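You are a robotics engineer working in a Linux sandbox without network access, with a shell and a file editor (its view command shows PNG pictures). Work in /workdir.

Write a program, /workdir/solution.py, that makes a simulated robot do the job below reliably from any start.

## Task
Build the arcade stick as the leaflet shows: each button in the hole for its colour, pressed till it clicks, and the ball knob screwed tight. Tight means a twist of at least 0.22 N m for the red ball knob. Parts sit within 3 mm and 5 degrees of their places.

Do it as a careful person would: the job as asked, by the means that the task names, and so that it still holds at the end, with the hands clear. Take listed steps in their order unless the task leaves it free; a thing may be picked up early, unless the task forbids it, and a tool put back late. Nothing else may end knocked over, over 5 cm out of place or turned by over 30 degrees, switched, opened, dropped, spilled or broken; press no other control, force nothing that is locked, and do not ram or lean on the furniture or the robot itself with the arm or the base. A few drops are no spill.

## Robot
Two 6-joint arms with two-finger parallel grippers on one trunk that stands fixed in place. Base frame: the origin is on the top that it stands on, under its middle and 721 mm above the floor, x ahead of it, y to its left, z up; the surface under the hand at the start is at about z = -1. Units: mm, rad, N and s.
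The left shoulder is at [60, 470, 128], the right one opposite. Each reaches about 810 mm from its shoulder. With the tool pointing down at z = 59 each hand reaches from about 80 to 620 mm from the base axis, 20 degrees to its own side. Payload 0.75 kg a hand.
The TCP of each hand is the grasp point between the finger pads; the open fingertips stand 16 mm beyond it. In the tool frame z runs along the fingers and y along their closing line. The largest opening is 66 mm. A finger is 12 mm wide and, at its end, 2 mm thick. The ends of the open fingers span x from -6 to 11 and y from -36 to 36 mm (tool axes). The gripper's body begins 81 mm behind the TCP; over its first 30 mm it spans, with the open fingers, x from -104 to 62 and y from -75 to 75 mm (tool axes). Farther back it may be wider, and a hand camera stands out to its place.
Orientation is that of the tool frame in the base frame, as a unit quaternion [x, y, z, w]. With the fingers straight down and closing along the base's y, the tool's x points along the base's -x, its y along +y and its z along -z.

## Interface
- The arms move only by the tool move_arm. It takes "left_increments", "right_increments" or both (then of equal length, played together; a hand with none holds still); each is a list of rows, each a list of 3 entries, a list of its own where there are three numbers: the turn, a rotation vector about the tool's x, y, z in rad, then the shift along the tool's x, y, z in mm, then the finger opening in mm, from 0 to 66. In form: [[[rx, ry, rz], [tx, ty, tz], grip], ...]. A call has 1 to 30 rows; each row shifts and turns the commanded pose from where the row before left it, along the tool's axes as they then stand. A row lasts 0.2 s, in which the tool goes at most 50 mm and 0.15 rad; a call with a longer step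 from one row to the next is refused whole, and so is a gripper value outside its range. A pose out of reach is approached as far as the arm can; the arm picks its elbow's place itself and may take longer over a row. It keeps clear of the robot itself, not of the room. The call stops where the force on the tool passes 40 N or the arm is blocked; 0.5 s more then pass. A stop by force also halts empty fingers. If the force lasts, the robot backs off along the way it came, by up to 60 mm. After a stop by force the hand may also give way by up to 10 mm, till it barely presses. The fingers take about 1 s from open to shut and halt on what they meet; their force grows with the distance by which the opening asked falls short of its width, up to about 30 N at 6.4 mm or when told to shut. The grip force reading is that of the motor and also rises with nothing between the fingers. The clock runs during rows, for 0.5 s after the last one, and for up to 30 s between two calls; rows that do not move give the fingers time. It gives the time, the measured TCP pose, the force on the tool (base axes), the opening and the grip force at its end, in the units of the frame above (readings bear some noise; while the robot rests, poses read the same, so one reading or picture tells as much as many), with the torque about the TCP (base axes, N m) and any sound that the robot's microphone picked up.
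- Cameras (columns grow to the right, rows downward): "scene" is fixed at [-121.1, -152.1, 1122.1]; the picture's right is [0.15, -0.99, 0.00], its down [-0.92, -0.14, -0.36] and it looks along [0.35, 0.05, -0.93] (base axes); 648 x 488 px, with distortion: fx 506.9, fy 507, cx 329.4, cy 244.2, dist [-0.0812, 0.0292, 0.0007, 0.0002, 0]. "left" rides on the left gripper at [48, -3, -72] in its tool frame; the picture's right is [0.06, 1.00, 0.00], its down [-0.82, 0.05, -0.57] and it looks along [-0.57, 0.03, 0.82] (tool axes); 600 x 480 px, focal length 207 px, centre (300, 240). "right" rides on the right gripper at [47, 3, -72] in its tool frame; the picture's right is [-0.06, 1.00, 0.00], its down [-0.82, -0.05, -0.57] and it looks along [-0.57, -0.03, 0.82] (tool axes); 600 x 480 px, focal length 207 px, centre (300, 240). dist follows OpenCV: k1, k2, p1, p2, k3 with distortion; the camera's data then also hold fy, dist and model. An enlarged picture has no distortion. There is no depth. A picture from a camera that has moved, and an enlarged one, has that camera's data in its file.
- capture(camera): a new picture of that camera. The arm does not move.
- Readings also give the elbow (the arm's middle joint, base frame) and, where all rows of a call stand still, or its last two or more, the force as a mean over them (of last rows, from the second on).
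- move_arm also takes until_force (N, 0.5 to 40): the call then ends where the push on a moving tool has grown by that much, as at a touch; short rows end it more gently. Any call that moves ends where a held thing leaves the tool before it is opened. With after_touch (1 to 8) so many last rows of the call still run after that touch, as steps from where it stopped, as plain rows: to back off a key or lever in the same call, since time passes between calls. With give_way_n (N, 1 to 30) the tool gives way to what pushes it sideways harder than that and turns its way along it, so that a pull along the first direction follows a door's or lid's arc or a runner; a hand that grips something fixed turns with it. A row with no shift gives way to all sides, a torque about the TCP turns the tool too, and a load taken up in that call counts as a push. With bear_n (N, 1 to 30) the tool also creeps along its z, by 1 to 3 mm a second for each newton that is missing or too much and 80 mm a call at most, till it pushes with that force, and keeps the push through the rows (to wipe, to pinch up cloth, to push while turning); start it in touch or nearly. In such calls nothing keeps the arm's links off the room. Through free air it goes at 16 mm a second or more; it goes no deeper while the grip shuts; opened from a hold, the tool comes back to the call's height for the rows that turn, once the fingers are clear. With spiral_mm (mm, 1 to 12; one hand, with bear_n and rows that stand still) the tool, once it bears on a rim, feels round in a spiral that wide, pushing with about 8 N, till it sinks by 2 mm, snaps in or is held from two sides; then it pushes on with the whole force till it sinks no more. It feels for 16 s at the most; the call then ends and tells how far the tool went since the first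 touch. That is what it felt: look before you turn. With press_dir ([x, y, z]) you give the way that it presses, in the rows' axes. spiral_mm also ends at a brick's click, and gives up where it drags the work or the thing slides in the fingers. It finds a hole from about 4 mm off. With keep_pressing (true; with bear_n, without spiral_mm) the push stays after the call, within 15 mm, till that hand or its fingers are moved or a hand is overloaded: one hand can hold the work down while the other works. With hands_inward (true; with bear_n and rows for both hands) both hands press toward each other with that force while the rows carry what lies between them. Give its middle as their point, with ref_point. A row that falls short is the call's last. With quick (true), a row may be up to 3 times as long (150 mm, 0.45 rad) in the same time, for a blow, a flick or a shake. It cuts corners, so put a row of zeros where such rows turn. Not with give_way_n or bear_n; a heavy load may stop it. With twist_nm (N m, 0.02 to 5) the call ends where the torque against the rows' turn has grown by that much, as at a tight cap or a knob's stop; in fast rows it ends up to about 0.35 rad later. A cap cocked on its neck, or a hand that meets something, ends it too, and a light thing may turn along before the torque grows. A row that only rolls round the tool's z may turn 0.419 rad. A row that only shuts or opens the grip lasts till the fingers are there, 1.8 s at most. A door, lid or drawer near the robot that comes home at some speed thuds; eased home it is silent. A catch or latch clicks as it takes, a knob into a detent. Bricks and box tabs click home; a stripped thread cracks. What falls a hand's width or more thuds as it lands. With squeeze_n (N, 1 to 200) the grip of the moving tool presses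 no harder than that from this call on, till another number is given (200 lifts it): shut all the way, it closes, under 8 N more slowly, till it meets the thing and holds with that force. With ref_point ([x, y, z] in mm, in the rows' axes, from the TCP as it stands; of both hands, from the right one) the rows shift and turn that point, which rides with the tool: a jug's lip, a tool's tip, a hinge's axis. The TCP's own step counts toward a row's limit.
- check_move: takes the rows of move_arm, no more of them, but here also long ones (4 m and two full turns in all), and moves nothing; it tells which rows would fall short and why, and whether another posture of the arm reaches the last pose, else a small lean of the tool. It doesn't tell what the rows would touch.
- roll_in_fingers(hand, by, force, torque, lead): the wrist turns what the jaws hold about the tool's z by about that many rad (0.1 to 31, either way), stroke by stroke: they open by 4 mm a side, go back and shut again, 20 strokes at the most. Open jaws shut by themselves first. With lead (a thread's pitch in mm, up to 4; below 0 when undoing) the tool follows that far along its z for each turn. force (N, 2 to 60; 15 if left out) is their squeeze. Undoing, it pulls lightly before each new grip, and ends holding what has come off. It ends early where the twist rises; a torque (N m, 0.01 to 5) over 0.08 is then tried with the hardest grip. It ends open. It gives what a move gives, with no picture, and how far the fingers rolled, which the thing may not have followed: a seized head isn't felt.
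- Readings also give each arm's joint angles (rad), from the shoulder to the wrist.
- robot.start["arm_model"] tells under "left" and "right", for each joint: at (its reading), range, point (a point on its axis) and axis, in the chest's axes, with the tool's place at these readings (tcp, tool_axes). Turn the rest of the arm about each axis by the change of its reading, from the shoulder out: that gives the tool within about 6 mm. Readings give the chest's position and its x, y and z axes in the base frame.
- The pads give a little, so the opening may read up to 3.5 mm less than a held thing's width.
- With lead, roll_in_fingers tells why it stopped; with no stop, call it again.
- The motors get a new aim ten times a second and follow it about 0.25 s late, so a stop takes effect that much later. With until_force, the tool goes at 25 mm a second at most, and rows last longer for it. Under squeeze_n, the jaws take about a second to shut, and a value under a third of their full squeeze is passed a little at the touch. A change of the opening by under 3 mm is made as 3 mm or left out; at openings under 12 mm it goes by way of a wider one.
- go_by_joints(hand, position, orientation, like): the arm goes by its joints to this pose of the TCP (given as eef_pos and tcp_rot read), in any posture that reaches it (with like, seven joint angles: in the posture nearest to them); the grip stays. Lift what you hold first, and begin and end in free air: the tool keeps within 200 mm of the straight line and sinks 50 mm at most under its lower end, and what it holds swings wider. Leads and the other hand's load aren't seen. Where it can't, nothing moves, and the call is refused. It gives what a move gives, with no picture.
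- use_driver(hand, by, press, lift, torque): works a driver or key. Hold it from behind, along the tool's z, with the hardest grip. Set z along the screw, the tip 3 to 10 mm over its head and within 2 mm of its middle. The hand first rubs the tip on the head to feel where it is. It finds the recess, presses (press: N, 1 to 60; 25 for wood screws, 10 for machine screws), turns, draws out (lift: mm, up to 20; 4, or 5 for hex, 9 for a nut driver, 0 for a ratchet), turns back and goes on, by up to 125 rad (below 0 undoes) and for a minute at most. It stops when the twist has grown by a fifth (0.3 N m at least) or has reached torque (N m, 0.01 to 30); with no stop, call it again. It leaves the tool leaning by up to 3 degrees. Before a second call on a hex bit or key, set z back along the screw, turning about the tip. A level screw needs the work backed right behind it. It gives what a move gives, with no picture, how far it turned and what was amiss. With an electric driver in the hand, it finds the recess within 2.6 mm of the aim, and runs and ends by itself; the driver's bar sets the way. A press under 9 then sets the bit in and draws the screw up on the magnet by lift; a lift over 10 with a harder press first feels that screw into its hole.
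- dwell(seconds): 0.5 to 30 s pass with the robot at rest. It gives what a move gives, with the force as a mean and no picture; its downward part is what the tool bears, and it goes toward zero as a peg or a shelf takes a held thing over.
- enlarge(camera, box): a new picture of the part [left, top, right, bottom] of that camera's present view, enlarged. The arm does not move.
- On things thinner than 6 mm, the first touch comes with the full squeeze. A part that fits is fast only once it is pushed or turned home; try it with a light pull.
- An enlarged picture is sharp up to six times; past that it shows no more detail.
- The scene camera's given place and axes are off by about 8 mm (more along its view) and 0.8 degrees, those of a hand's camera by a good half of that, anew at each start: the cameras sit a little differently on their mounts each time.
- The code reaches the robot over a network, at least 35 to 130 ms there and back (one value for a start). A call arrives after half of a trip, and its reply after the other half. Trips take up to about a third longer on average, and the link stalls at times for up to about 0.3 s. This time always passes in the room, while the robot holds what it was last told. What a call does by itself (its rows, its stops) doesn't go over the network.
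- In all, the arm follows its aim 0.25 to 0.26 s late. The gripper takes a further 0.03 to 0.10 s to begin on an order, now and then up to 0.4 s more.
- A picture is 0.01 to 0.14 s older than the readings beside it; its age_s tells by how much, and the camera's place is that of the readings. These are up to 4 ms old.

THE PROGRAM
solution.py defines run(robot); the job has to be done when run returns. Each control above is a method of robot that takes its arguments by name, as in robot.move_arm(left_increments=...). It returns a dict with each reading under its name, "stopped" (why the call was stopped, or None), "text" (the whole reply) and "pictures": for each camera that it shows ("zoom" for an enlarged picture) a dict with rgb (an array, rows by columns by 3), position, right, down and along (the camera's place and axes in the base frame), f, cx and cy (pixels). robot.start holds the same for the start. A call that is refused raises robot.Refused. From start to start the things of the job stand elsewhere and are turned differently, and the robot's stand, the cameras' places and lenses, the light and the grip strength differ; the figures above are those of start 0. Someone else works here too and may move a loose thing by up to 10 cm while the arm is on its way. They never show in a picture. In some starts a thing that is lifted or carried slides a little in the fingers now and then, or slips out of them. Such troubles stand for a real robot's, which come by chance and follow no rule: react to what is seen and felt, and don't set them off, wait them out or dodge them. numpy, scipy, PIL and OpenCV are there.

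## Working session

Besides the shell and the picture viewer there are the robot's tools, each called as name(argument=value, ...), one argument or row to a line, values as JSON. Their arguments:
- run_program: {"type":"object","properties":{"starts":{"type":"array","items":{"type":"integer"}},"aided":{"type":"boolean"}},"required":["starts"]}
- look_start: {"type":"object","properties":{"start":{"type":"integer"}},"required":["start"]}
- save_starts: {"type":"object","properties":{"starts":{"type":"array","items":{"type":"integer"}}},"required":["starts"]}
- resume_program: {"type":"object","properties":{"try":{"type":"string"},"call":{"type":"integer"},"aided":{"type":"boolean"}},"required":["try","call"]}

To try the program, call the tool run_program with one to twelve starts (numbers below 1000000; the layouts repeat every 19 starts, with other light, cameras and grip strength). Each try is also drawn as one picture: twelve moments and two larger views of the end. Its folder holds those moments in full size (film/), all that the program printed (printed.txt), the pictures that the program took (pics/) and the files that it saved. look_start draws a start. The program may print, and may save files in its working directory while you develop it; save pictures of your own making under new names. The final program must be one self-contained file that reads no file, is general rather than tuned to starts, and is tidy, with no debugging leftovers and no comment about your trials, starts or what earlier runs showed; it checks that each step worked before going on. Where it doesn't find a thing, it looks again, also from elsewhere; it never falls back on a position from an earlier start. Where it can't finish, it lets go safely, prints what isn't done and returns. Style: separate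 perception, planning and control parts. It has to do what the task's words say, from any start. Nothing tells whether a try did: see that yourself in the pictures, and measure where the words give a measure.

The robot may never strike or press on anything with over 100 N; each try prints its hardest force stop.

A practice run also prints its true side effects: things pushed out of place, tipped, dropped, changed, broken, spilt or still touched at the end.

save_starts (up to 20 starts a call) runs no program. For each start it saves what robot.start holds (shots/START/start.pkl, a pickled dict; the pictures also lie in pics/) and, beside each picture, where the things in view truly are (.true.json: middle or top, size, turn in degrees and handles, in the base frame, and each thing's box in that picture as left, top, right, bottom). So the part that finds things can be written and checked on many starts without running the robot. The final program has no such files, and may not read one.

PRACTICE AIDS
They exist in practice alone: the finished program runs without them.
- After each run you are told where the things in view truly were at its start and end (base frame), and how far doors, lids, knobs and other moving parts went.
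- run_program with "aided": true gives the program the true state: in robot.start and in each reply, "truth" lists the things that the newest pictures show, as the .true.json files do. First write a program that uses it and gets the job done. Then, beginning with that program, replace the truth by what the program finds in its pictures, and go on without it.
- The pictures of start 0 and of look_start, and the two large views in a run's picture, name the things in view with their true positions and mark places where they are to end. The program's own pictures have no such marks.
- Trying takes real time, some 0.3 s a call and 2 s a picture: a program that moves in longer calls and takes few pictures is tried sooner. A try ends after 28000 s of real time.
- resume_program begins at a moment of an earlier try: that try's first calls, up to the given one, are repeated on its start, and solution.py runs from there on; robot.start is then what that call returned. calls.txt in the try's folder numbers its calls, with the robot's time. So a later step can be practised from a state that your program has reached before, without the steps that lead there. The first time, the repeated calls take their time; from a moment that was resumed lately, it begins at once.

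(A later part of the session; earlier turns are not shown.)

```bash
cd /workdir; cat runs/007_start3/out.txt
```

```text
go 3.9 [251.1  29.9 109.4] F [3.6, -7.4, -0.2] [0.1, 0.09, 0.02] lag [  2. -28.  12.  -2. -10.  -7.] {'truth': [{'name': 'arcade stick case', 'centre': [285.0, -60.0, 43.0], 'size': [290.0, 200.0, 93.0], 'yaw': -82.0, 'tilt': 0, 'foot_top_z': [-4.0, 89.0]}, {'name': 'wrist rest', 'centre': [327.0, 250.0, 12.0], 'size': [140.0, 30.0, 16.0], 'yaw': -86.0, 'tilt': 0, 'foot_top_z': [4.0, 20.0]}, {'name': 'dust washer', 'centre': [256.0, 195.0, 13.0], 'size': [38.0, 38.0, 4.0], 'yaw': -86.0, 'tilt': 0, 'foot_top_z': [11.0, 15.0]}, {'name': 'shaft sleeve', 'centre': [252.0, 249.0, 19.0], 'size': [15.0, 15.0, 30.0], 'yaw': -86.0, 'tilt': 0, 'foot_top_z': [4.0, 35.0]}, {'name': 'small white button', 'centre': [164.0, 214.0, 21.0], 'size': [28.0, 28.0, 33.0], 'yaw': -86.0, 'tilt': 0, 'foot_top_z': [4.0, 38.0]}, {'name': 'small black button', 'centre': [157.0, 310.0, 21.0], 'size': [28.0, 28.0, 33.0], 'yaw': -86.0, 'tilt': 0, 'foot_top_z': [4.0, 38.0]}, {'name': 'small black button', 'centre': [167.0, 166.0, 21.0], 'size': [28.0, 28.0, 33.0], 'yaw': -86.0, 'tilt': 0, 'foot_top_z': [4.0, 38.0]}, {'name': 'small white button', 'centre': [161.0, 262.0, 21.0], 'size': [28.0, 28.0, 33.0], 'yaw': -86.0, 'tilt': 0, 'foot_top_z': [4.0, 38.0]}, {'name': 'large red button', 'centre': [358.0, -408.0, 21.0], 'size': [34.0, 34.0, 33.0], 'yaw': -79.0, 'tilt': 0, 'foot_top_z': [4.0, 37.0]}, {'name': 'large yellow button', 'centre': [255.0, -301.0, 21.0], 'size': [34.0, 34.0, 33.0], 'yaw': -79.0, 'tilt': 0, 'foot_top_z': [4.0, 37.0]}, {'name': 'large blue button', 'centre': [426.0, -332.0, 21.0], 'size': [34.0, 34.0, 33.0], 'yaw': -79.0, 'tilt': 0, 'foot_top_z': [4.0, 37.0]},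 {'name': 'large green button', 'centre': [278.0, -423.0, 21.0], 'size': [34.0, 34.0, 33.0], 'yaw': -79.0, 'tilt': 0, 'foot_top_z': [4.0, 37.0]}, {'name': 'large blue button', 'centre': [334.0, -286.0, 21.0], 'size': [34.0, 34.0, 33.0], 'yaw': -79.0, 'tilt': 0, 'foot_top_z': [4.0, 37.0]}, {'name': 'large green button', 'centre': [414.0, -271.0, 21.0], 'size': [34.0, 34.0, 33.0], 'yaw': -79.0, 'tilt': 0, 'foot_top_z': [4.0, 37.0]}, {'name': 'large red button', 'centre': [266.0, -362.0, 21.0], 'size': [34.0, 34.0, 33.0], 'yaw': -79.0, 'tilt': 0, 'foot_top_z': [4.0, 37.0]}, {'name': 'large yellow button', 'centre': [346.0, -347.0, 21.0], 'size': [34.0, 34.0, 33.0], 'yaw': -79.0, 'tilt': 0, 'foot_top_z': [4.0, 37.0]}]}
z100 5.3 [251.   30.5  94.7] F [3.11, -6.53, 0.64] [0.16, 0.07, 0.02] lag [  2. -14.   5.   0.  -3.  -5.] {'truth': [{'name': 'arcade stick case', 'centre': [285.0, -60.0, 43.0], 'size': [290.0, 200.0, 93.0], 'yaw': -82.0, 'tilt': 0, 'foot_top_z': [-4.0, 89.0]}, {'name': 'wrist rest', 'centre': [327.0, 250.0, 12.0], 'size': [140.0, 30.0, 16.0], 'yaw': -86.0, 'tilt': 0, 'foot_top_z': [4.0, 20.0]}, {'name': 'dust washer', 'centre': [256.0, 195.0, 13.0], 'size': [38.0, 38.0, 4.0], 'yaw': -86.0, 'tilt': 0, 'foot_top_z': [11.0, 15.0]}, {'name': 'shaft sleeve', 'centre': [252.0, 249.0, 19.0], 'size': [15.0, 15.0, 30.0], 'yaw': -86.0, 'tilt': 0, 'foot_top_z': [4.0, 35.0]}, {'name': 'small white button', 'centre': [164.0, 214.0, 21.0], 'size': [28.0, 28.0, 33.0], 'yaw': -86.0, 'tilt': 0, 'foot_top_z': [4.0, 38.0]}, {'name': 'small black button', 'centre': [157.0, 310.0, 21.0], 'size': [28.0, 28.0, 33.0], 'yaw': -86.0, 'tilt': 0, 'foot_top_z': [4.0, 38.0]}, {'name': 'small black button', 'centre': [167.0, 166.0, 21.0], 'size': [28.0, 28.0, 33.0], 'yaw': -86.0, 'tilt':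 0, 'foot_top_z': [4.0, 38.0]}, {'name': 'small white button', 'centre': [161.0, 262.0, 21.0], 'size': [28.0, 28.0, 33.0], 'yaw': -86.0, 'tilt': 0, 'foot_top_z': [4.0, 38.0]}, {'name': 'large red button', 'centre': [358.0, -408.0, 21.0], 'size': [34.0, 34.0, 33.0], 'yaw': -79.0, 'tilt': 0, 'foot_top_z': [4.0, 37.0]}, {'name': 'large yellow button', 'centre': [255.0, -301.0, 21.0], 'size': [34.0, 34.0, 33.0], 'yaw': -79.0, 'tilt': 0, 'foot_top_z': [4.0, 37.0]}, {'name': 'large blue button', 'centre': [426.0, -332.0, 21.0], 'size': [34.0, 34.0, 33.0], 'yaw': -79.0, 'tilt': 0, 'foot_top_z': [4.0, 37.0]}, {'name': 'large green button', 'centre': [278.0, -423.0, 21.0], 'size': [34.0, 34.0, 33.0], 'yaw': -79.0, 'tilt': 0, 'foot_top_z': [4.0, 37.0]}, {'name': 'large blue button', 'centre': [334.0, -286.0, 21.0], 'size': [34.0, 34.0, 33.0], 'yaw': -79.0, 'tilt': 0, 'foot_top_z': [4.0, 37.0]}, {'name': 'large green button', 'centre': [414.0, -271.0, 21.0], 'size': [34.0, 34.0, 33.0], 'yaw': -79.0, 'tilt': 0, 'foot_top_z': [4.0, 37.0]}, {'name': 'large red button', 'centre': [266.0, -362.0, 21.0], 'size': [34.0, 34.0, 33.0], 'yaw': -79.0, 'tilt': 0, 'foot_top_z': [4.0, 37.0]}, {'name': 'large yellow button', 'centre': [346.0, -347.0, 21.0], 'size': [34.0, 34.0, 33.0], 'yaw': -79.0, 'tilt': 0, 'foot_top_z': [4.0, 37.0]}]}
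z95 6.6 [251.   30.   92.3] F [2.35, -4.94, 1.32] [0.16, 0.07, 0.04] lag [ 2. -7.  5.  0. -4. -5.] {'truth': [{'name': 'arcade stick case', 'centre': [285.0, -60.0, 43.0], 'size': [290.0, 200.0, 93.0], 'yaw': -82.0, 'tilt': 0, 'foot_top_z': [-4.0, 89.0]}, {'name': 'wrist rest', 'centre': [327.0, 250.0, 12.0], 'size': [140.0, 30.0, 16.0], 'yaw': -86.0, 'tilt': 0, 'foot_top_z': [4.0, 20.0]}, {'name': 'dust washer', 'centre': [256.0, 195.0, 13.0], 'size': [38.0, 38.0, 4.0], 'yaw': -86.0, 'tilt': 0, 'foot_top_z': [11.0, 15.0]}, {'name': 'shaft sleeve', 'centre': [252.0, 249.0, 19.0], 'size': [15.0, 15.0, 30.0], 'yaw': -86.0, 'tilt': 0, 'foot_top_z': [4.0, 35.0]}, {'name': 'small white button', 'centre': [164.0, 214.0, 21.0], 'size': [28.0, 28.0, 33.0], 'yaw': -86.0, 'tilt': 0, 'foot_top_z': [4.0, 38.0]}, {'name': 'small black button', 'centre': [157.0, 310.0, 21.0], 'size': [28.0, 28.0, 33.0], 'yaw': -86.0, 'tilt': 0, 'foot_top_z': [4.0, 38.0]}, {'name': 'small black button', 'centre': [167.0, 166.0, 21.0], 'size': [28.0, 28.0, 33.0], 'yaw': -86.0, 'tilt': 0, 'foot_top_z': [4.0, 38.0]}, {'name': 'small white button', 'centre': [161.0, 262.0, 21.0], 'size': [28.0, 28.0, 33.0], 'yaw': -86.0, 'tilt': 0, 'foot_top_z': [4.0, 38.0]}, {'name': 'large red button', 'centre': [358.0, -408.0, 21.0], 'size': [34.0, 34.0, 33.0], 'yaw': -79.0, 'tilt': 0, 'foot_top_z': [4.0, 37.0]}, {'name': 'large yellow button', 'centre': [255.0, -301.0, 21.0], 'size': [34.0, 34.0, 33.0], 'yaw': -79.0, 'tilt': 0, 'foot_top_z': [4.0, 37.0]}, {'name': 'large blue button', 'centre': [426.0, -332.0, 21.0], 'size': [34.0, 34.0, 33.0], 'yaw': -79.0, 'tilt': 0, 'foot_top_z': [4.0, 37.0]}, {'name': 'large green button', 'centre': [278.0, -423.0, 21.0], 'size': [34.0, 34.0, 33.0], 'yaw': -79.0, 'tilt': 0, 'foot_top_z':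 [4.0, 37.0]}, {'name': 'large blue button', 'centre': [334.0, -286.0, 21.0], 'size': [34.0, 34.0, 33.0], 'yaw': -79.0, 'tilt': 0, 'foot_top_z': [4.0, 37.0]}, {'name': 'large green button', 'centre': [414.0, -271.0, 21.0], 'size': [34.0, 34.0, 33.0], 'yaw': -79.0, 'tilt': 0, 'foot_top_z': [4.0, 37.0]}, {'name': 'large red button', 'centre': [266.0, -362.0, 21.0], 'size': [34.0, 34.0, 33.0], 'yaw': -79.0, 'tilt': 0, 'foot_top_z': [4.0, 37.0]}, {'name': 'large yellow button', 'centre': [346.0, -347.0, 21.0], 'size': [34.0, 34.0, 33.0], 'yaw': -79.0, 'tilt': 0, 'foot_top_z': [4.0, 37.0]}]}
z90 8.0 [250.8  29.9  89.3] F [2.38, -4.61, 0.97] [0.13, 0.06, 0.01] lag [ 2. -3.  3.  0. -3. -5.] {'truth': [{'name': 'arcade stick case', 'centre': [285.0, -60.0, 43.0], 'size': [290.0, 200.0, 93.0], 'yaw': -82.0, 'tilt': 0, 'foot_top_z': [-4.0, 89.0]}, {'name': 'wrist rest', 'centre': [327.0, 250.0, 12.0], 'size': [140.0, 30.0, 16.0], 'yaw': -86.0, 'tilt': 0, 'foot_top_z': [4.0, 20.0]}, {'name': 'dust washer', 'centre': [256.0, 195.0, 13.0], 'size': [38.0, 38.0, 4.0], 'yaw': -86.0, 'tilt': 0, 'foot_top_z': [11.0, 15.0]}, {'name': 'shaft sleeve', 'centre': [252.0, 249.0, 19.0], 'size': [15.0, 15.0, 30.0], 'yaw': -86.0, 'tilt': 0, 'foot_top_z': [4.0, 35.0]}, {'name': 'small white button', 'centre': [164.0, 214.0, 21.0], 'size': [28.0, 28.0, 33.0], 'yaw': -86.0, 'tilt': 0, 'foot_top_z': [4.0, 38.0]}, {'name': 'small black button', 'centre': [157.0, 310.0, 21.0], 'size': [28.0, 28.0, 33.0], 'yaw': -86.0, 'tilt': 0, 'foot_top_z': [4.0, 38.0]}, {'name': 'small black button', 'centre': [167.0, 166.0, 21.0], 'size': [28.0, 28.0, 33.0], 'yaw': -86.0, 'tilt': 0, 'foot_top_z': [4.0, 38.0]}, {'name': 'small white button', 'centre': [161.0, 262.0, 21.0], 'size': [28.0, 28.0, 33.0], 'yaw': -86.0, 'tilt':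 0, 'foot_top_z': [4.0, 38.0]}, {'name': 'large red button', 'centre': [358.0, -408.0, 21.0], 'size': [34.0, 34.0, 33.0], 'yaw': -79.0, 'tilt': 0, 'foot_top_z': [4.0, 37.0]}, {'name': 'large yellow button', 'centre': [255.0, -301.0, 21.0], 'size': [34.0, 34.0, 33.0], 'yaw': -79.0, 'tilt': 0, 'foot_top_z': [4.0, 37.0]}, {'name': 'large blue button', 'centre': [426.0, -332.0, 21.0], 'size': [34.0, 34.0, 33.0], 'yaw': -79.0, 'tilt': 0, 'foot_top_z': [4.0, 37.0]}, {'name': 'large green button', 'centre': [278.0, -423.0, 21.0], 'size': [34.0, 34.0, 33.0], 'yaw': -79.0, 'tilt': 0, 'foot_top_z': [4.0, 37.0]}, {'name': 'large blue button', 'centre': [334.0, -286.0, 21.0], 'size': [34.0, 34.0, 33.0], 'yaw': -79.0, 'tilt': 0, 'foot_top_z': [4.0, 37.0]}, {'name': 'large green button', 'centre': [414.0, -271.0, 21.0], 'size': [34.0, 34.0, 33.0], 'yaw': -79.0, 'tilt': 0, 'foot_top_z': [4.0, 37.0]}, {'name': 'large red button', 'centre': [266.0, -362.0, 21.0], 'size': [34.0, 34.0, 33.0], 'yaw': -79.0, 'tilt': 0, 'foot_top_z': [4.0, 37.0]}, {'name': 'large yellow button', 'centre': [346.0, -347.0, 21.0], 'size': [34.0, 34.0, 33.0], 'yaw': -79.0, 'tilt': 0, 'foot_top_z': [4.0, 37.0]}]}
z85 9.3 [251.2  29.5  87.4] F [1.75, -3.68, 1.55] [0.09, 0.06, -0.01] lag [ 2.  2.  8.  0. -5. -4.] {'truth': [{'name': 'arcade stick case', 'centre': [285.0, -60.0, 43.0], 'size': [290.0, 200.0, 93.0], 'yaw': -82.0, 'tilt': 0, 'foot_top_z': [-4.0, 89.0]}, {'name': 'wrist rest', 'centre': [327.0, 250.0, 12.0], 'size': [140.0, 30.0, 16.0], 'yaw': -86.0, 'tilt': 0, 'foot_top_z': [4.0, 20.0]}, {'name': 'dust washer', 'centre': [256.0, 195.0, 13.0], 'size': [38.0, 38.0, 4.0], 'yaw': -86.0, 'tilt': 0, 'foot_top_z': [11.0, 15.0]}, {'name': 'shaft sleeve', 'centre': [252.0, 249.0, 19.0], 'size': [15.0, 15.0, 30.0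], 'yaw': -86.0, 'tilt': 0, 'foot_top_z': [4.0, 35.0]}, {'name': 'small white button', 'centre': [164.0, 214.0, 21.0], 'size': [28.0, 28.0, 33.0], 'yaw': -86.0, 'tilt': 0, 'foot_top_z': [4.0, 38.0]}, {'name': 'small black button', 'centre': [157.0, 310.0, 21.0], 'size': [28.0, 28.0, 33.0], 'yaw': -86.0, 'tilt': 0, 'foot_top_z': [4.0, 38.0]}, {'name': 'small black button', 'centre': [167.0, 166.0, 21.0], 'size': [28.0, 28.0, 33.0], 'yaw': -86.0, 'tilt': 0, 'foot_top_z': [4.0, 38.0]}, {'name': 'small white button', 'centre': [161.0, 262.0, 21.0], 'size': [28.0, 28.0, 33.0], 'yaw': -86.0, 'tilt': 0, 'foot_top_z': [4.0, 38.0]}, {'name': 'large red button', 'centre': [358.0, -408.0, 21.0], 'size': [34.0, 34.0, 33.0], 'yaw': -79.0, 'tilt': 0, 'foot_top_z': [4.0, 37.0]}, {'name': 'large yellow button', 'centre': [255.0, -301.0, 21.0], 'size': [34.0, 34.0, 33.0], 'yaw': -79.0, 'tilt': 0, 'foot_top_z': [4.0, 37.0]}, {'name': 'large blue button', 'centre': [426.0, -332.0, 21.0], 'size': [34.0, 34.0, 33.0], 'yaw': -79.0, 'tilt': 0, 'foot_top_z': [4.0, 37.0]}, {'name': 'large green button', 'centre': [278.0, -423.0, 21.0], 'size': [34.0, 34.0, 33.0], 'yaw': -79.0, 'tilt': 0, 'foot_top_z': [4.0, 37.0]}, {'name': 'large blue button', 'centre': [334.0, -286.0, 21.0], 'size': [34.0, 34.0, 33.0], 'yaw': -79.0, 'tilt': 0, 'foot_top_z': [4.0, 37.0]}, {'name': 'large green button', 'centre': [414.0, -271.0, 21.0], 'size': [34.0, 34.0, 33.0], 'yaw': -79.0, 'tilt': 0, 'foot_top_z': [4.0, 37.0]}, {'name': 'large red button', 'centre': [266.0, -362.0, 21.0], 'size': [34.0, 34.0, 33.0], 'yaw': -79.0, 'tilt': 0, 'foot_top_z': [4.0, 37.0]}, {'name': 'large yellow button', 'centre': [346.0, -347.0, 21.0], 'size': [34.0, 34.0, 33.0], 'yaw': -79.0, 'tilt': 0, 'foot_top_z': [4.0, 37.0]}]}
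z80 10.7 [251.2  29.2  84.9] F [1.55, -2.14, 1.7] [0.11, 0.08, 0.01] lag [ 2.  7.  8.  0. -5. -4.] {'truth': [{'name': 'arcade stick case', 'centre': [285.0, -60.0, 43.0], 'size': [290.0, 200.0, 93.0], 'yaw': -82.0, 'tilt': 0, 'foot_top_z': [-4.0, 89.0]}, {'name': 'wrist rest', 'centre': [327.0, 250.0, 12.0], 'size': [140.0, 30.0, 16.0], 'yaw': -86.0, 'tilt': 0, 'foot_top_z': [4.0, 20.0]}, {'name': 'dust washer', 'centre': [256.0, 195.0, 13.0], 'size': [38.0, 38.0, 4.0], 'yaw': -86.0, 'tilt': 0, 'foot_top_z': [11.0, 15.0]}, {'name': 'shaft sleeve', 'centre': [252.0, 249.0, 19.0], 'size': [15.0, 15.0, 30.0], 'yaw': -86.0, 'tilt': 0, 'foot_top_z': [4.0, 35.0]}, {'name': 'small white button', 'centre': [164.0, 214.0, 21.0], 'size': [28.0, 28.0, 33.0], 'yaw': -86.0, 'tilt': 0, 'foot_top_z': [4.0, 38.0]}, {'name': 'small black button', 'centre': [157.0, 310.0, 21.0], 'size': [28.0, 28.0, 33.0], 'yaw': -86.0, 'tilt': 0, 'foot_top_z': [4.0, 38.0]}, {'name': 'small black button', 'centre': [167.0, 166.0, 21.0], 'size': [28.0, 28.0, 33.0], 'yaw': -86.0, 'tilt': 0, 'foot_top_z': [4.0, 38.0]}, {'name': 'small white button', 'centre': [161.0, 262.0, 21.0], 'size': [28.0, 28.0, 33.0], 'yaw': -86.0, 'tilt': 0, 'foot_top_z': [4.0, 38.0]}, {'name': 'large red button', 'centre': [358.0, -408.0, 21.0], 'size': [34.0, 34.0, 33.0], 'yaw': -79.0, 'tilt': 0, 'foot_top_z': [4.0, 37.0]}, {'name': 'large yellow button', 'centre': [255.0, -301.0, 21.0], 'size': [34.0, 34.0, 33.0], 'yaw': -79.0, 'tilt': 0, 'foot_top_z': [4.0, 37.0]}, {'name': 'large blue button', 'centre': [426.0, -332.0, 21.0], 'size': [34.0, 34.0, 33.0], 'yaw': -79.0, 'tilt': 0, 'foot_top_z': [4.0, 37.0]}, {'name': 'large green button', 'centre': [278.0, -423.0, 21.0], 'size': [34.0, 34.0, 33.0], 'yaw': -79.0, 'tilt': 0, 'foot_top_z':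 [4.0, 37.0]}, {'name': 'large blue button', 'centre': [334.0, -286.0, 21.0], 'size': [34.0, 34.0, 33.0], 'yaw': -79.0, 'tilt': 0, 'foot_top_z': [4.0, 37.0]}, {'name': 'large green button', 'centre': [414.0, -271.0, 21.0], 'size': [34.0, 34.0, 33.0], 'yaw': -79.0, 'tilt': 0, 'foot_top_z': [4.0, 37.0]}, {'name': 'large red button', 'centre': [266.0, -362.0, 21.0], 'size': [34.0, 34.0, 33.0], 'yaw': -79.0, 'tilt': 0, 'foot_top_z': [4.0, 37.0]}, {'name': 'large yellow button', 'centre': [346.0, -347.0, 21.0], 'size': [34.0, 34.0, 33.0], 'yaw': -79.0, 'tilt': 0, 'foot_top_z': [4.0, 37.0]}]}
z75 12.0 [251.6  28.5  83.1] F [0.84, -1.34, 2.3] [0.12, 0.08, 0.03] lag [ 2. 12. 10.  0. -5. -4.] {'truth': [{'name': 'arcade stick case', 'centre': [285.0, -60.0, 43.0], 'size': [290.0, 200.0, 93.0], 'yaw': -82.0, 'tilt': 0, 'foot_top_z': [-4.0, 89.0]}, {'name': 'wrist rest', 'centre': [327.0, 250.0, 12.0], 'size': [140.0, 30.0, 16.0], 'yaw': -86.0, 'tilt': 0, 'foot_top_z': [4.0, 20.0]}, {'name': 'dust washer', 'centre': [256.0, 195.0, 13.0], 'size': [38.0, 38.0, 4.0], 'yaw': -86.0, 'tilt': 0, 'foot_top_z': [11.0, 15.0]}, {'name': 'shaft sleeve', 'centre': [252.0, 249.0, 19.0], 'size': [15.0, 15.0, 30.0], 'yaw': -86.0, 'tilt': 0, 'foot_top_z': [4.0, 35.0]}, {'name': 'small white button', 'centre': [164.0, 214.0, 21.0], 'size': [28.0, 28.0, 33.0], 'yaw': -86.0, 'tilt': 0, 'foot_top_z': [4.0, 38.0]}, {'name': 'small black button', 'centre': [157.0, 310.0, 21.0], 'size': [28.0, 28.0, 33.0], 'yaw': -86.0, 'tilt': 0, 'foot_top_z': [4.0, 38.0]}, {'name': 'small black button', 'centre': [167.0, 166.0, 21.0], 'size': [28.0, 28.0, 33.0], 'yaw': -86.0, 'tilt': 0, 'foot_top_z': [4.0, 38.0]}, {'name': 'small white button', 'centre': [161.0, 262.0, 21.0], 'size': [28.0, 28.0, 33.0], 'yaw': -86.0, 'tilt':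 0, 'foot_top_z': [4.0, 38.0]}, {'name': 'large red button', 'centre': [358.0, -408.0, 21.0], 'size': [34.0, 34.0, 33.0], 'yaw': -79.0, 'tilt': 0, 'foot_top_z': [4.0, 37.0]}, {'name': 'large yellow button', 'centre': [255.0, -301.0, 21.0], 'size': [34.0, 34.0, 33.0], 'yaw': -79.0, 'tilt': 0, 'foot_top_z': [4.0, 37.0]}, {'name': 'large blue button', 'centre': [426.0, -332.0, 21.0], 'size': [34.0, 34.0, 33.0], 'yaw': -79.0, 'tilt': 0, 'foot_top_z': [4.0, 37.0]}, {'name': 'large green button', 'centre': [278.0, -423.0, 21.0], 'size': [34.0, 34.0, 33.0], 'yaw': -79.0, 'tilt': 0, 'foot_top_z': [4.0, 37.0]}, {'name': 'large blue button', 'centre': [334.0, -286.0, 21.0], 'size': [34.0, 34.0, 33.0], 'yaw': -79.0, 'tilt': 0, 'foot_top_z': [4.0, 37.0]}, {'name': 'large green button', 'centre': [414.0, -271.0, 21.0], 'size': [34.0, 34.0, 33.0], 'yaw': -79.0, 'tilt': 0, 'foot_top_z': [4.0, 37.0]}, {'name': 'large red button', 'centre': [266.0, -362.0, 21.0], 'size': [34.0, 34.0, 33.0], 'yaw': -79.0, 'tilt': 0, 'foot_top_z': [4.0, 37.0]}, {'name': 'large yellow button', 'centre': [346.0, -347.0, 21.0], 'size': [34.0, 34.0, 33.0], 'yaw': -79.0, 'tilt': 0, 'foot_top_z': [4.0, 37.0]}]}
< truncated lines 8-36 >
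... 'centre': [358.0, -408.0, 21.0], 'size': [34.0, 34.0, 33.0], 'yaw': -79.0, 'tilt': 0, 'foot_top_z': [4.0, 37.0]}, {'name': 'large yellow button', 'centre': [255.0, -301.0, 21.0], 'size': [34.0, 34.0, 33.0], 'yaw': -79.0, 'tilt': 0, 'foot_top_z': [4.0, 37.0]}, {'name': 'large blue button', 'centre': [426.0, -332.0, 21.0], 'size': [34.0, 34.0, 33.0], 'yaw': -79.0, 'tilt': 0, 'foot_top_z': [4.0, 37.0]}, {'name': 'large green button', 'centre': [278.0, -423.0, 21.0], 'size': [34.0, 34.0, 33.0], 'yaw': -79.0, 'tilt': 0, 'foot_top_z': [4.0, 37.0]}, {'name': 'large blue button', 'centre': [334.0, -286.0, 21.0], 'size': [34.0, 34.0, 33.0], 'yaw': -79.0, 'tilt': 0, 'foot_top_z': [4.0, 37.0]}, {'name': 'large green button', 'centre': [414.0, -271.0, 21.0], 'size': [34.0, 34.0, 33.0], 'yaw': -79.0, 'tilt': 0, 'foot_top_z': [4.0, 37.0]}, {'name': 'large red button', 'centre': [266.0, -362.0, 21.0], 'size': [34.0, 34.0, 33.0], 'yaw': -79.0, 'tilt': 0, 'foot_top_z': [4.0, 37.0]}, {'name': 'large yellow button', 'centre': [346.0, -347.0, 21.0], 'size': [34.0, 34.0, 33.0], 'yaw': -79.0, 'tilt': 0, 'foot_top_z': [4.0, 37.0]}]}
still 54.1 [247.6  30.8 125.8] F [-0.51, 0.13, -3.35] [-0.16, -0.01, 0.01] lag [ -5. -45.  -9.   0.   0.   0.] {'truth': [{'name': 'arcade stick case', 'centre': [285.0, -60.0, 43.0], 'size': [290.0, 200.0, 93.0], 'yaw': -82.0, 'tilt': 0, 'foot_top_z': [-4.0, 89.0]}, {'name': 'wrist rest', 'centre': [327.0, 250.0, 12.0], 'size': [140.0, 30.0, 16.0], 'yaw': -86.0, 'tilt': 0, 'foot_top_z': [4.0, 20.0]}, {'name': 'dust washer', 'centre': [256.0, 195.0, 13.0], 'size': [38.0, 38.0, 4.0], 'yaw': -86.0, 'tilt': 0, 'foot_top_z': [11.0, 15.0]}, {'name': 'shaft sleeve', 'centre': [252.0, 249.0, 19.0], 'size': [15.0, 15.0, 30.0], 'yaw': -86.0, 'tilt': 0, 'foot_top_z': [4.0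, 35.0]}, {'name': 'small white button', 'centre': [164.0, 214.0, 21.0], 'size': [28.0, 28.0, 33.0], 'yaw': -86.0, 'tilt': 0, 'foot_top_z': [4.0, 38.0]}, {'name': 'small black button', 'centre': [157.0, 310.0, 21.0], 'size': [28.0, 28.0, 33.0], 'yaw': -86.0, 'tilt': 0, 'foot_top_z': [4.0, 38.0]}, {'name': 'small black button', 'centre': [167.0, 166.0, 21.0], 'size': [28.0, 28.0, 33.0], 'yaw': -86.0, 'tilt': 0, 'foot_top_z': [4.0, 38.0]}, {'name': 'small white button', 'centre': [161.0, 262.0, 21.0], 'size': [28.0, 28.0, 33.0], 'yaw': -86.0, 'tilt': 0, 'foot_top_z': [4.0, 38.0]}, {'name': 'large red button', 'centre': [358.0, -408.0, 21.0], 'size': [34.0, 34.0, 33.0], 'yaw': -79.0, 'tilt': 0, 'foot_top_z': [4.0, 37.0]}, {'name': 'large yellow button', 'centre': [255.0, -301.0, 21.0], 'size': [34.0, 34.0, 33.0], 'yaw': -79.0, 'tilt': 0, 'foot_top_z': [4.0, 37.0]}, {'name': 'large blue button', 'centre': [426.0, -332.0, 21.0], 'size': [34.0, 34.0, 33.0], 'yaw': -79.0, 'tilt': 0, 'foot_top_z': [4.0, 37.0]}, {'name': 'large green button', 'centre': [278.0, -423.0, 21.0], 'size': [34.0, 34.0, 33.0], 'yaw': -79.0, 'tilt': 0, 'foot_top_z': [4.0, 37.0]}, {'name': 'large blue button', 'centre': [334.0, -286.0, 21.0], 'size': [34.0, 34.0, 33.0], 'yaw': -79.0, 'tilt': 0, 'foot_top_z': [4.0, 37.0]}, {'name': 'large green button', 'centre': [414.0, -271.0, 21.0], 'size': [34.0, 34.0, 33.0], 'yaw': -79.0, 'tilt': 0, 'foot_top_z': [4.0, 37.0]}, {'name': 'large red button', 'centre': [266.0, -362.0, 21.0], 'size': [34.0, 34.0, 33.0], 'yaw': -79.0, 'tilt': 0, 'foot_top_z': [4.0, 37.0]}, {'name': 'large yellow button', 'centre': [346.0, -347.0, 21.0], 'size': [34.0, 34.0, 33.0], 'yaw': -79.0, 'tilt': 0, 'foot_top_z': [4.0, 37.0]}]}
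joints 55.1 [300.2  95.1 181.8] F [4.1, -6.7, 0.8] [-0.13, -0.01, 0.04] lag [ -7. -44.   5.   2.   2. -11.] {'truth': [{'name': 'arcade stick case', 'centre': [285.0, -60.0, 43.0], 'size': [290.0, 200.0, 93.0], 'yaw': -82.0, 'tilt': 0, 'foot_top_z': [-4.0, 89.0]}, {'name': 'wrist rest', 'centre': [327.0, 250.0, 12.0], 'size': [140.0, 30.0, 16.0], 'yaw': -86.0, 'tilt': 0, 'foot_top_z': [4.0, 20.0]}, {'name': 'dust washer', 'centre': [256.0, 195.0, 13.0], 'size': [38.0, 38.0, 4.0], 'yaw': -86.0, 'tilt': 0, 'foot_top_z': [11.0, 15.0]}, {'name': 'shaft sleeve', 'centre': [252.0, 249.0, 19.0], 'size': [15.0, 15.0, 30.0], 'yaw': -86.0, 'tilt': 0, 'foot_top_z': [4.0, 35.0]}, {'name': 'small white button', 'centre': [164.0, 214.0, 21.0], 'size': [28.0, 28.0, 33.0], 'yaw': -86.0, 'tilt': 0, 'foot_top_z': [4.0, 38.0]}, {'name': 'small black button', 'centre': [157.0, 310.0, 21.0], 'size': [28.0, 28.0, 33.0], 'yaw': -86.0, 'tilt': 0, 'foot_top_z': [4.0, 38.0]}, {'name': 'small black button', 'centre': [167.0, 166.0, 21.0], 'size': [28.0, 28.0, 33.0], 'yaw': -86.0, 'tilt': 0, 'foot_top_z': [4.0, 38.0]}, {'name': 'small white button', 'centre': [161.0, 262.0, 21.0], 'size': [28.0, 28.0, 33.0], 'yaw': -86.0, 'tilt': 0, 'foot_top_z': [4.0, 38.0]}, {'name': 'large red button', 'centre': [358.0, -408.0, 21.0], 'size': [34.0, 34.0, 33.0], 'yaw': -79.0, 'tilt': 0, 'foot_top_z': [4.0, 37.0]}, {'name': 'large yellow button', 'centre': [255.0, -301.0, 21.0], 'size': [34.0, 34.0, 33.0], 'yaw': -79.0, 'tilt': 0, 'foot_top_z': [4.0, 37.0]}, {'name': 'large blue button', 'centre': [426.0, -332.0, 21.0], 'size': [34.0, 34.0, 33.0], 'yaw': -79.0, 'tilt': 0, 'foot_top_z': [4.0, 37.0]}, {'name': 'large green button', 'centre': [278.0, -423.0, 21.0], 'size': [34.0, 34.0, 33.0], 'yaw': -79.0, 'tilt': 0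, 'foot_top_z': [4.0, 37.0]}, {'name': 'large blue button', 'centre': [334.0, -286.0, 21.0], 'size': [34.0, 34.0, 33.0], 'yaw': -79.0, 'tilt': 0, 'foot_top_z': [4.0, 37.0]}, {'name': 'large green button', 'centre': [414.0, -271.0, 21.0], 'size': [34.0, 34.0, 33.0], 'yaw': -79.0, 'tilt': 0, 'foot_top_z': [4.0, 37.0]}, {'name': 'large red button', 'centre': [266.0, -362.0, 21.0], 'size': [34.0, 34.0, 33.0], 'yaw': -79.0, 'tilt': 0, 'foot_top_z': [4.0, 37.0]}, {'name': 'large yellow button', 'centre': [346.0, -347.0, 21.0], 'size': [34.0, 34.0, 33.0], 'yaw': -79.0, 'tilt': 0, 'foot_top_z': [4.0, 37.0]}]}
still 56.2 [300.6  96.3 181.2] F [4.39, -7.42, 0.84] [-0.09, -0.07, 0.0] lag [ -3. -44.   3.   2.  -0.  -8.] {'truth': [{'name': 'arcade stick case', 'centre': [285.0, -60.0, 43.0], 'size': [290.0, 200.0, 93.0], 'yaw': -82.0, 'tilt': 0, 'foot_top_z': [-4.0, 89.0]}, {'name': 'wrist rest', 'centre': [327.0, 250.0, 12.0], 'size': [140.0, 30.0, 16.0], 'yaw': -86.0, 'tilt': 0, 'foot_top_z': [4.0, 20.0]}, {'name': 'dust washer', 'centre': [256.0, 195.0, 13.0], 'size': [38.0, 38.0, 4.0], 'yaw': -86.0, 'tilt': 0, 'foot_top_z': [11.0, 15.0]}, {'name': 'shaft sleeve', 'centre': [252.0, 249.0, 19.0], 'size': [15.0, 15.0, 30.0], 'yaw': -86.0, 'tilt': 0, 'foot_top_z': [4.0, 35.0]}, {'name': 'small white button', 'centre': [164.0, 214.0, 21.0], 'size': [28.0, 28.0, 33.0], 'yaw': -86.0, 'tilt': 0, 'foot_top_z': [4.0, 38.0]}, {'name': 'small black button', 'centre': [157.0, 310.0, 21.0], 'size': [28.0, 28.0, 33.0], 'yaw': -86.0, 'tilt': 0, 'foot_top_z': [4.0, 38.0]}, {'name': 'small black button', 'centre': [167.0, 166.0, 21.0], 'size': [28.0, 28.0, 33.0], 'yaw': -86.0, 'tilt': 0, 'foot_top_z': [4.0, 38.0]}, {'name': 'small white button', 'centre': [161.0, 262.0, 21.0], 'size': [28.0, 28.0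, 33.0], 'yaw': -86.0, 'tilt': 0, 'foot_top_z': [4.0, 38.0]}, {'name': 'large red button', 'centre': [358.0, -408.0, 21.0], 'size': [34.0, 34.0, 33.0], 'yaw': -79.0, 'tilt': 0, 'foot_top_z': [4.0, 37.0]}, {'name': 'large yellow button', 'centre': [255.0, -301.0, 21.0], 'size': [34.0, 34.0, 33.0], 'yaw': -79.0, 'tilt': 0, 'foot_top_z': [4.0, 37.0]}, {'name': 'large blue button', 'centre': [426.0, -332.0, 21.0], 'size': [34.0, 34.0, 33.0], 'yaw': -79.0, 'tilt': 0, 'foot_top_z': [4.0, 37.0]}, {'name': 'large green button', 'centre': [278.0, -423.0, 21.0], 'size': [34.0, 34.0, 33.0], 'yaw': -79.0, 'tilt': 0, 'foot_top_z': [4.0, 37.0]}, {'name': 'large blue button', 'centre': [334.0, -286.0, 21.0], 'size': [34.0, 34.0, 33.0], 'yaw': -79.0, 'tilt': 0, 'foot_top_z': [4.0, 37.0]}, {'name': 'large green button', 'centre': [414.0, -271.0, 21.0], 'size': [34.0, 34.0, 33.0], 'yaw': -79.0, 'tilt': 0, 'foot_top_z': [4.0, 37.0]}, {'name': 'large red button', 'centre': [266.0, -362.0, 21.0], 'size': [34.0, 34.0, 33.0], 'yaw': -79.0, 'tilt': 0, 'foot_top_z': [4.0, 37.0]}, {'name': 'large yellow button', 'centre': [346.0, -347.0, 21.0], 'size': [34.0, 34.0, 33.0], 'yaw': -79.0, 'tilt': 0, 'foot_top_z': [4.0, 37.0]}]}
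joints 57.2 [250.3  35.2 144.8] F [-1.6, 6.4, -2.2] [0.15, 0.03, 0.0] lag [  4.  -3. -14.   2.  -7.   2.] {'truth': [{'name': 'arcade stick case', 'centre': [285.0, -60.0, 43.0], 'size': [290.0, 200.0, 93.0], 'yaw': -82.0, 'tilt': 0, 'foot_top_z': [-4.0, 89.0]}, {'name': 'wrist rest', 'centre': [327.0, 250.0, 12.0], 'size': [140.0, 30.0, 16.0], 'yaw': -86.0, 'tilt': 0, 'foot_top_z': [4.0, 20.0]}, {'name': 'dust washer', 'centre': [256.0, 195.0, 13.0], 'size': [38.0, 38.0, 4.0], 'yaw': -86.0, 'tilt': 0, 'foot_top_z': [11.0, 15.0]}, {'name': 'shaft sleeve', 'centre': [252.0, 249.0, 19.0], 'size': [15.0, 15.0, 30.0], 'yaw': -86.0, 'tilt': 0, 'foot_top_z': [4.0, 35.0]}, {'name': 'small white button', 'centre': [164.0, 214.0, 21.0], 'size': [28.0, 28.0, 33.0], 'yaw': -86.0, 'tilt': 0, 'foot_top_z': [4.0, 38.0]}, {'name': 'small black button', 'centre': [157.0, 310.0, 21.0], 'size': [28.0, 28.0, 33.0], 'yaw': -86.0, 'tilt': 0, 'foot_top_z': [4.0, 38.0]}, {'name': 'small black button', 'centre': [167.0, 166.0, 21.0], 'size': [28.0, 28.0, 33.0], 'yaw': -86.0, 'tilt': 0, 'foot_top_z': [4.0, 38.0]}, {'name': 'small white button', 'centre': [161.0, 262.0, 21.0], 'size': [28.0, 28.0, 33.0], 'yaw': -86.0, 'tilt': 0, 'foot_top_z': [4.0, 38.0]}, {'name': 'large red button', 'centre': [358.0, -408.0, 21.0], 'size': [34.0, 34.0, 33.0], 'yaw': -79.0, 'tilt': 0, 'foot_top_z': [4.0, 37.0]}, {'name': 'large yellow button', 'centre': [255.0, -301.0, 21.0], 'size': [34.0, 34.0, 33.0], 'yaw': -79.0, 'tilt': 0, 'foot_top_z': [4.0, 37.0]}, {'name': 'large blue button', 'centre': [426.0, -332.0, 21.0], 'size': [34.0, 34.0, 33.0], 'yaw': -79.0, 'tilt': 0, 'foot_top_z': [4.0, 37.0]}, {'name': 'large green button', 'centre': [278.0, -423.0, 21.0], 'size': [34.0, 34.0, 33.0], 'yaw': -79.0, 'tilt': 0,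 'foot_top_z': [4.0, 37.0]}, {'name': 'large blue button', 'centre': [334.0, -286.0, 21.0], 'size': [34.0, 34.0, 33.0], 'yaw': -79.0, 'tilt': 0, 'foot_top_z': [4.0, 37.0]}, {'name': 'large green button', 'centre': [414.0, -271.0, 21.0], 'size': [34.0, 34.0, 33.0], 'yaw': -79.0, 'tilt': 0, 'foot_top_z': [4.0, 37.0]}, {'name': 'large red button', 'centre': [266.0, -362.0, 21.0], 'size': [34.0, 34.0, 33.0], 'yaw': -79.0, 'tilt': 0, 'foot_top_z': [4.0, 37.0]}, {'name': 'large yellow button', 'centre': [346.0, -347.0, 21.0], 'size': [34.0, 34.0, 33.0], 'yaw': -79.0, 'tilt': 0, 'foot_top_z': [4.0, 37.0]}]}
still 58.3 [249.7  33.5 144.3] F [-2.76, 7.19, -1.52] [0.09, 0.04, -0.02] lag [  2.  -5. -10.   2.  -5.   0.] {'truth': [{'name': 'arcade stick case', 'centre': [285.0, -60.0, 43.0], 'size': [290.0, 200.0, 93.0], 'yaw': -82.0, 'tilt': 0, 'foot_top_z': [-4.0, 89.0]}, {'name': 'wrist rest', 'centre': [327.0, 250.0, 12.0], 'size': [140.0, 30.0, 16.0], 'yaw': -86.0, 'tilt': 0, 'foot_top_z': [4.0, 20.0]}, {'name': 'dust washer', 'centre': [256.0, 195.0, 13.0], 'size': [38.0, 38.0, 4.0], 'yaw': -86.0, 'tilt': 0, 'foot_top_z': [11.0, 15.0]}, {'name': 'shaft sleeve', 'centre': [252.0, 249.0, 19.0], 'size': [15.0, 15.0, 30.0], 'yaw': -86.0, 'tilt': 0, 'foot_top_z': [4.0, 35.0]}, {'name': 'small white button', 'centre': [164.0, 214.0, 21.0], 'size': [28.0, 28.0, 33.0], 'yaw': -86.0, 'tilt': 0, 'foot_top_z': [4.0, 38.0]}, {'name': 'small black button', 'centre': [157.0, 310.0, 21.0], 'size': [28.0, 28.0, 33.0], 'yaw': -86.0, 'tilt': 0, 'foot_top_z': [4.0, 38.0]}, {'name': 'small black button', 'centre': [167.0, 166.0, 21.0], 'size': [28.0, 28.0, 33.0], 'yaw': -86.0, 'tilt': 0, 'foot_top_z': [4.0, 38.0]}, {'name': 'small white button', 'centre': [161.0, 262.0, 21.0], 'size': [28.0, 28.0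, 33.0], 'yaw': -86.0, 'tilt': 0, 'foot_top_z': [4.0, 38.0]}, {'name': 'large red button', 'centre': [358.0, -408.0, 21.0], 'size': [34.0, 34.0, 33.0], 'yaw': -79.0, 'tilt': 0, 'foot_top_z': [4.0, 37.0]}, {'name': 'large yellow button', 'centre': [255.0, -301.0, 21.0], 'size': [34.0, 34.0, 33.0], 'yaw': -79.0, 'tilt': 0, 'foot_top_z': [4.0, 37.0]}, {'name': 'large blue button', 'centre': [426.0, -332.0, 21.0], 'size': [34.0, 34.0, 33.0], 'yaw': -79.0, 'tilt': 0, 'foot_top_z': [4.0, 37.0]}, {'name': 'large green button', 'centre': [278.0, -423.0, 21.0], 'size': [34.0, 34.0, 33.0], 'yaw': -79.0, 'tilt': 0, 'foot_top_z': [4.0, 37.0]}, {'name': 'large blue button', 'centre': [334.0, -286.0, 21.0], 'size': [34.0, 34.0, 33.0], 'yaw': -79.0, 'tilt': 0, 'foot_top_z': [4.0, 37.0]}, {'name': 'large green button', 'centre': [414.0, -271.0, 21.0], 'size': [34.0, 34.0, 33.0], 'yaw': -79.0, 'tilt': 0, 'foot_top_z': [4.0, 37.0]}, {'name': 'large red button', 'centre': [266.0, -362.0, 21.0], 'size': [34.0, 34.0, 33.0], 'yaw': -79.0, 'tilt': 0, 'foot_top_z': [4.0, 37.0]}, {'name': 'large yellow button', 'centre': [346.0, -347.0, 21.0], 'size': [34.0, 34.0, 33.0], 'yaw': -79.0, 'tilt': 0, 'foot_top_z': [4.0, 37.0]}]}
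```

```bash
cd /workdir
sed "s/'truth'.*//" runs/007_start3/out.txt | cut -c1-330 | tail -n +8
```

```text
z70 13.4 [251.2  28.9  78.8] F [0.54, -0.83, 2.23] [0.15, 0.08, 0.0] lag [ 2. 15.  4.  0. -5. -4.] {
z65 14.8 [251.3  28.8  73.3] F [0.62, -0.77, 2.13] [0.14, 0.07, 0.03] lag [ 2. 16.  4.  0. -3. -4.] {
z60 16.1 [251.   28.6  69.6] F [0.57, -0.84, 3.07] [0.13, 0.05, 0.01] lag [ 1. 18.  5.  0. -5. -4.] {
z55 17.5 [249.7  27.1  66.4] F [-0.45, -1.18, 4.37] [0.12, -0.01, 0.01] lag [-1. 19.  7. -2. -5. -4.] {
z50 18.8 [248.3  25.9  62.2] F [-1.4, -2.24, 6.01] [0.2, -0.09, -0.03] lag [-5. 21.  7. -3. -4. -2.] {
z45 20.2 [247.1  24.8  59.8] F [-3.04, -2.06, 7.85] [0.15, -0.17, -0.01] lag [-8. 27.  9. -5. -6. -2.] {
z40 21.5 [246.6  24.2  58. ] F [-3.65, -0.23, 14.87] [0.26, -0.15, 0.01] lag [ -8.  29.  13.  -7. -12.   0.] {
z35 22.9 [246.6  24.2  58. ] F [-3.71, 0.24, 22.84] [0.56, 0.14, -0.03] lag [ -8.  40.  12.  -7. -17.   0.] {
z30 24.2 [246.5  24.3  58.1] F [-4.73, 4.03, 29.13] [0.58, 0.4, 0.03] lag [ -8.  50.  15.  -7. -24.   0.] {
z25 25.6 [246.5  24.4  58.1] F [-5.98, 7.64, 35.74] [0.68, 0.4, 0.02] lag [ -8.  61.  16.  -7. -30.   0.] {
z30 26.9 [246.5  24.4  58.1] F [-6.21, 9.01, 31.03] [0.42, 0.32, 0.0] lag [ -8.  54.  10.  -7. -17.   0.] {
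z40 28.3 [246.5  24.3  58.1] F [-3.75, 3.48, 11.0] [-0.1, 0.09, 0.01] lag [-8. 36.  1. -9.  3.  0.] {
z50 29.7 [245.8  26.5  58.4] F [-4.87, 1.55, 1.38] [-0.03, -0.18, -0.13] lag [-10.  20.  -3.  -7.   5.   5.] {
z60 31.0 [245.7  29.4  61.4] F [-3.78, 4.03, -1.34] [-0.1, -0.05, -0.03] lag [-8.  8. -8. -3.  2.  5.] {
z70 32.4 [247.3  31.   65.4] F [-2.31, 3.05, -2.18] [-0.14, -0.06, 0.0] lag [-5. -4. -8. -2.  4.  5.] {
z80 33.8 [247.2  31.6  69.9] F [-0.87, 1.27, -2.85] [-0.11, -0.02, -0.01] lag [ -3. -16.  -9.  -2.   6.   3.] {
z100 35.1 [247.   31.7  85.8] F [-0.1, -0.71, -3.58] [-0.13, -0.01, -0.02] lag [ -3. -25. -11.  -2.   4.   3.] {
until 36.5 [248.6  29.2  83.4] F [2.3, -4.6, 0.4] [0.12, 0.11, -0.01] lag [  -3.   57.   93.   -2. -161.    2.] {'stopped': "stopped in row 4 (left hand): the force on the tool changed by as much as was asked; the commanded pose now lies on the row's line, as far along as the tool got", 'stopped in row 4 (left hand)': "the force
still 37.7 [248.6  29.2  83.3] F [2.16, -4.86, 1.2] [0.12, 0.13, 0.07] lag [  -3.   57.   93.   -2. -161.    2.] {
up 38.5 [247.9  31.1 100.4] F [1.4, -2.7, -2.7] [-0.05, 0.04, 0.01] lag [  -3.   23.  101.    0. -158.    2.] {
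down 39.3 [249.   29.4  96.9] F [2.3, -5.0, 1.4] [0.11, 0.12, 0.01] lag [  -3.   49.  102.    0. -160.   -4.] {
bear5 42.0 [249.5  28.5  74.5] F [1.18, -3.03, 1.72] [0.1, 0.06, 0.02] lag [ -3.  41.  37.   2. -60.  -2.] {
still 43.2 [249.5  28.5  74.4] F [0.3, -1.27, 2.7] [0.18, 0.1, 0.03] lag [ -3.  41.  35.   2. -60.  -2.] {
bear15 45.9 [246.8  24.1  58.2] F [-2.46, -0.73, 12.83] [0.38, 0.04, 0.03] lag [-10.  23.   9.  -5.  -1.   0.] {
still 47.1 [246.8  24.1  58.2] F [-1.91, -2.98, 16.48] [0.33, 0.0, -0.02] lag [-10.  23.   9.  -5.  -1.   0.] {
bear28 49.9 [246.8  24.2  58.3] F [-4.91, 5.31, 28.44] [0.55, 0.35, 0.01] lag [-8. 28. -0. -5. 11.  0.] {
still 51.0 [246.8  24.2  58.3] F [-5.0, 6.33, 29.61] [0.6, 0.33, 0.0] lag [-8. 28. -0. -5. 11.  0.] {
up 52.0 [246.3  31.8  69.5] F [-0.7, 0.9, -3.7] [-0.13, 0.02, 0.0] lag [ -6. -28. -39.   0.  46.   2.] {
joints 53.0 [247.5  30.9 124.8] F [0.4, -0.5, -2.7] [-0.1, -0.04, -0.03] lag [ -5. -45. -12.   0.   2.   0.] {
still 54.1 [247.6  30.8 125.8] F [-0.51, 0.13, -3.35] [-0.16, -0.01, 0.01] lag [ -5. -45.  -9.   0.   0.   0.] {
joints 55.1 [300.2  95.1 181.8] F [4.1, -6.7, 0.8] [-0.13, -0.01, 0.04] lag [ -7. -44.   5.   2.   2. -11.] {
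still 56.2 [300.6  96.3 181.2] F [4.39, -7.42, 0.84] [-0.09, -0.07, 0.0] lag [ -3. -44.   3.   2.  -0.  -8.] {
joints 57.2 [250.3  35.2 144.8] F [-1.6, 6.4, -2.2] [0.15, 0.03, 0.0] lag [  4.  -3. -14.   2.  -7.   2.] {
still 58.3 [249.7  33.5 144.3] F [-2.76, 7.19, -1.52] [0.09, 0.04, -0.02] lag [  2.  -5. -10.   2.  -5.   0.] {
```

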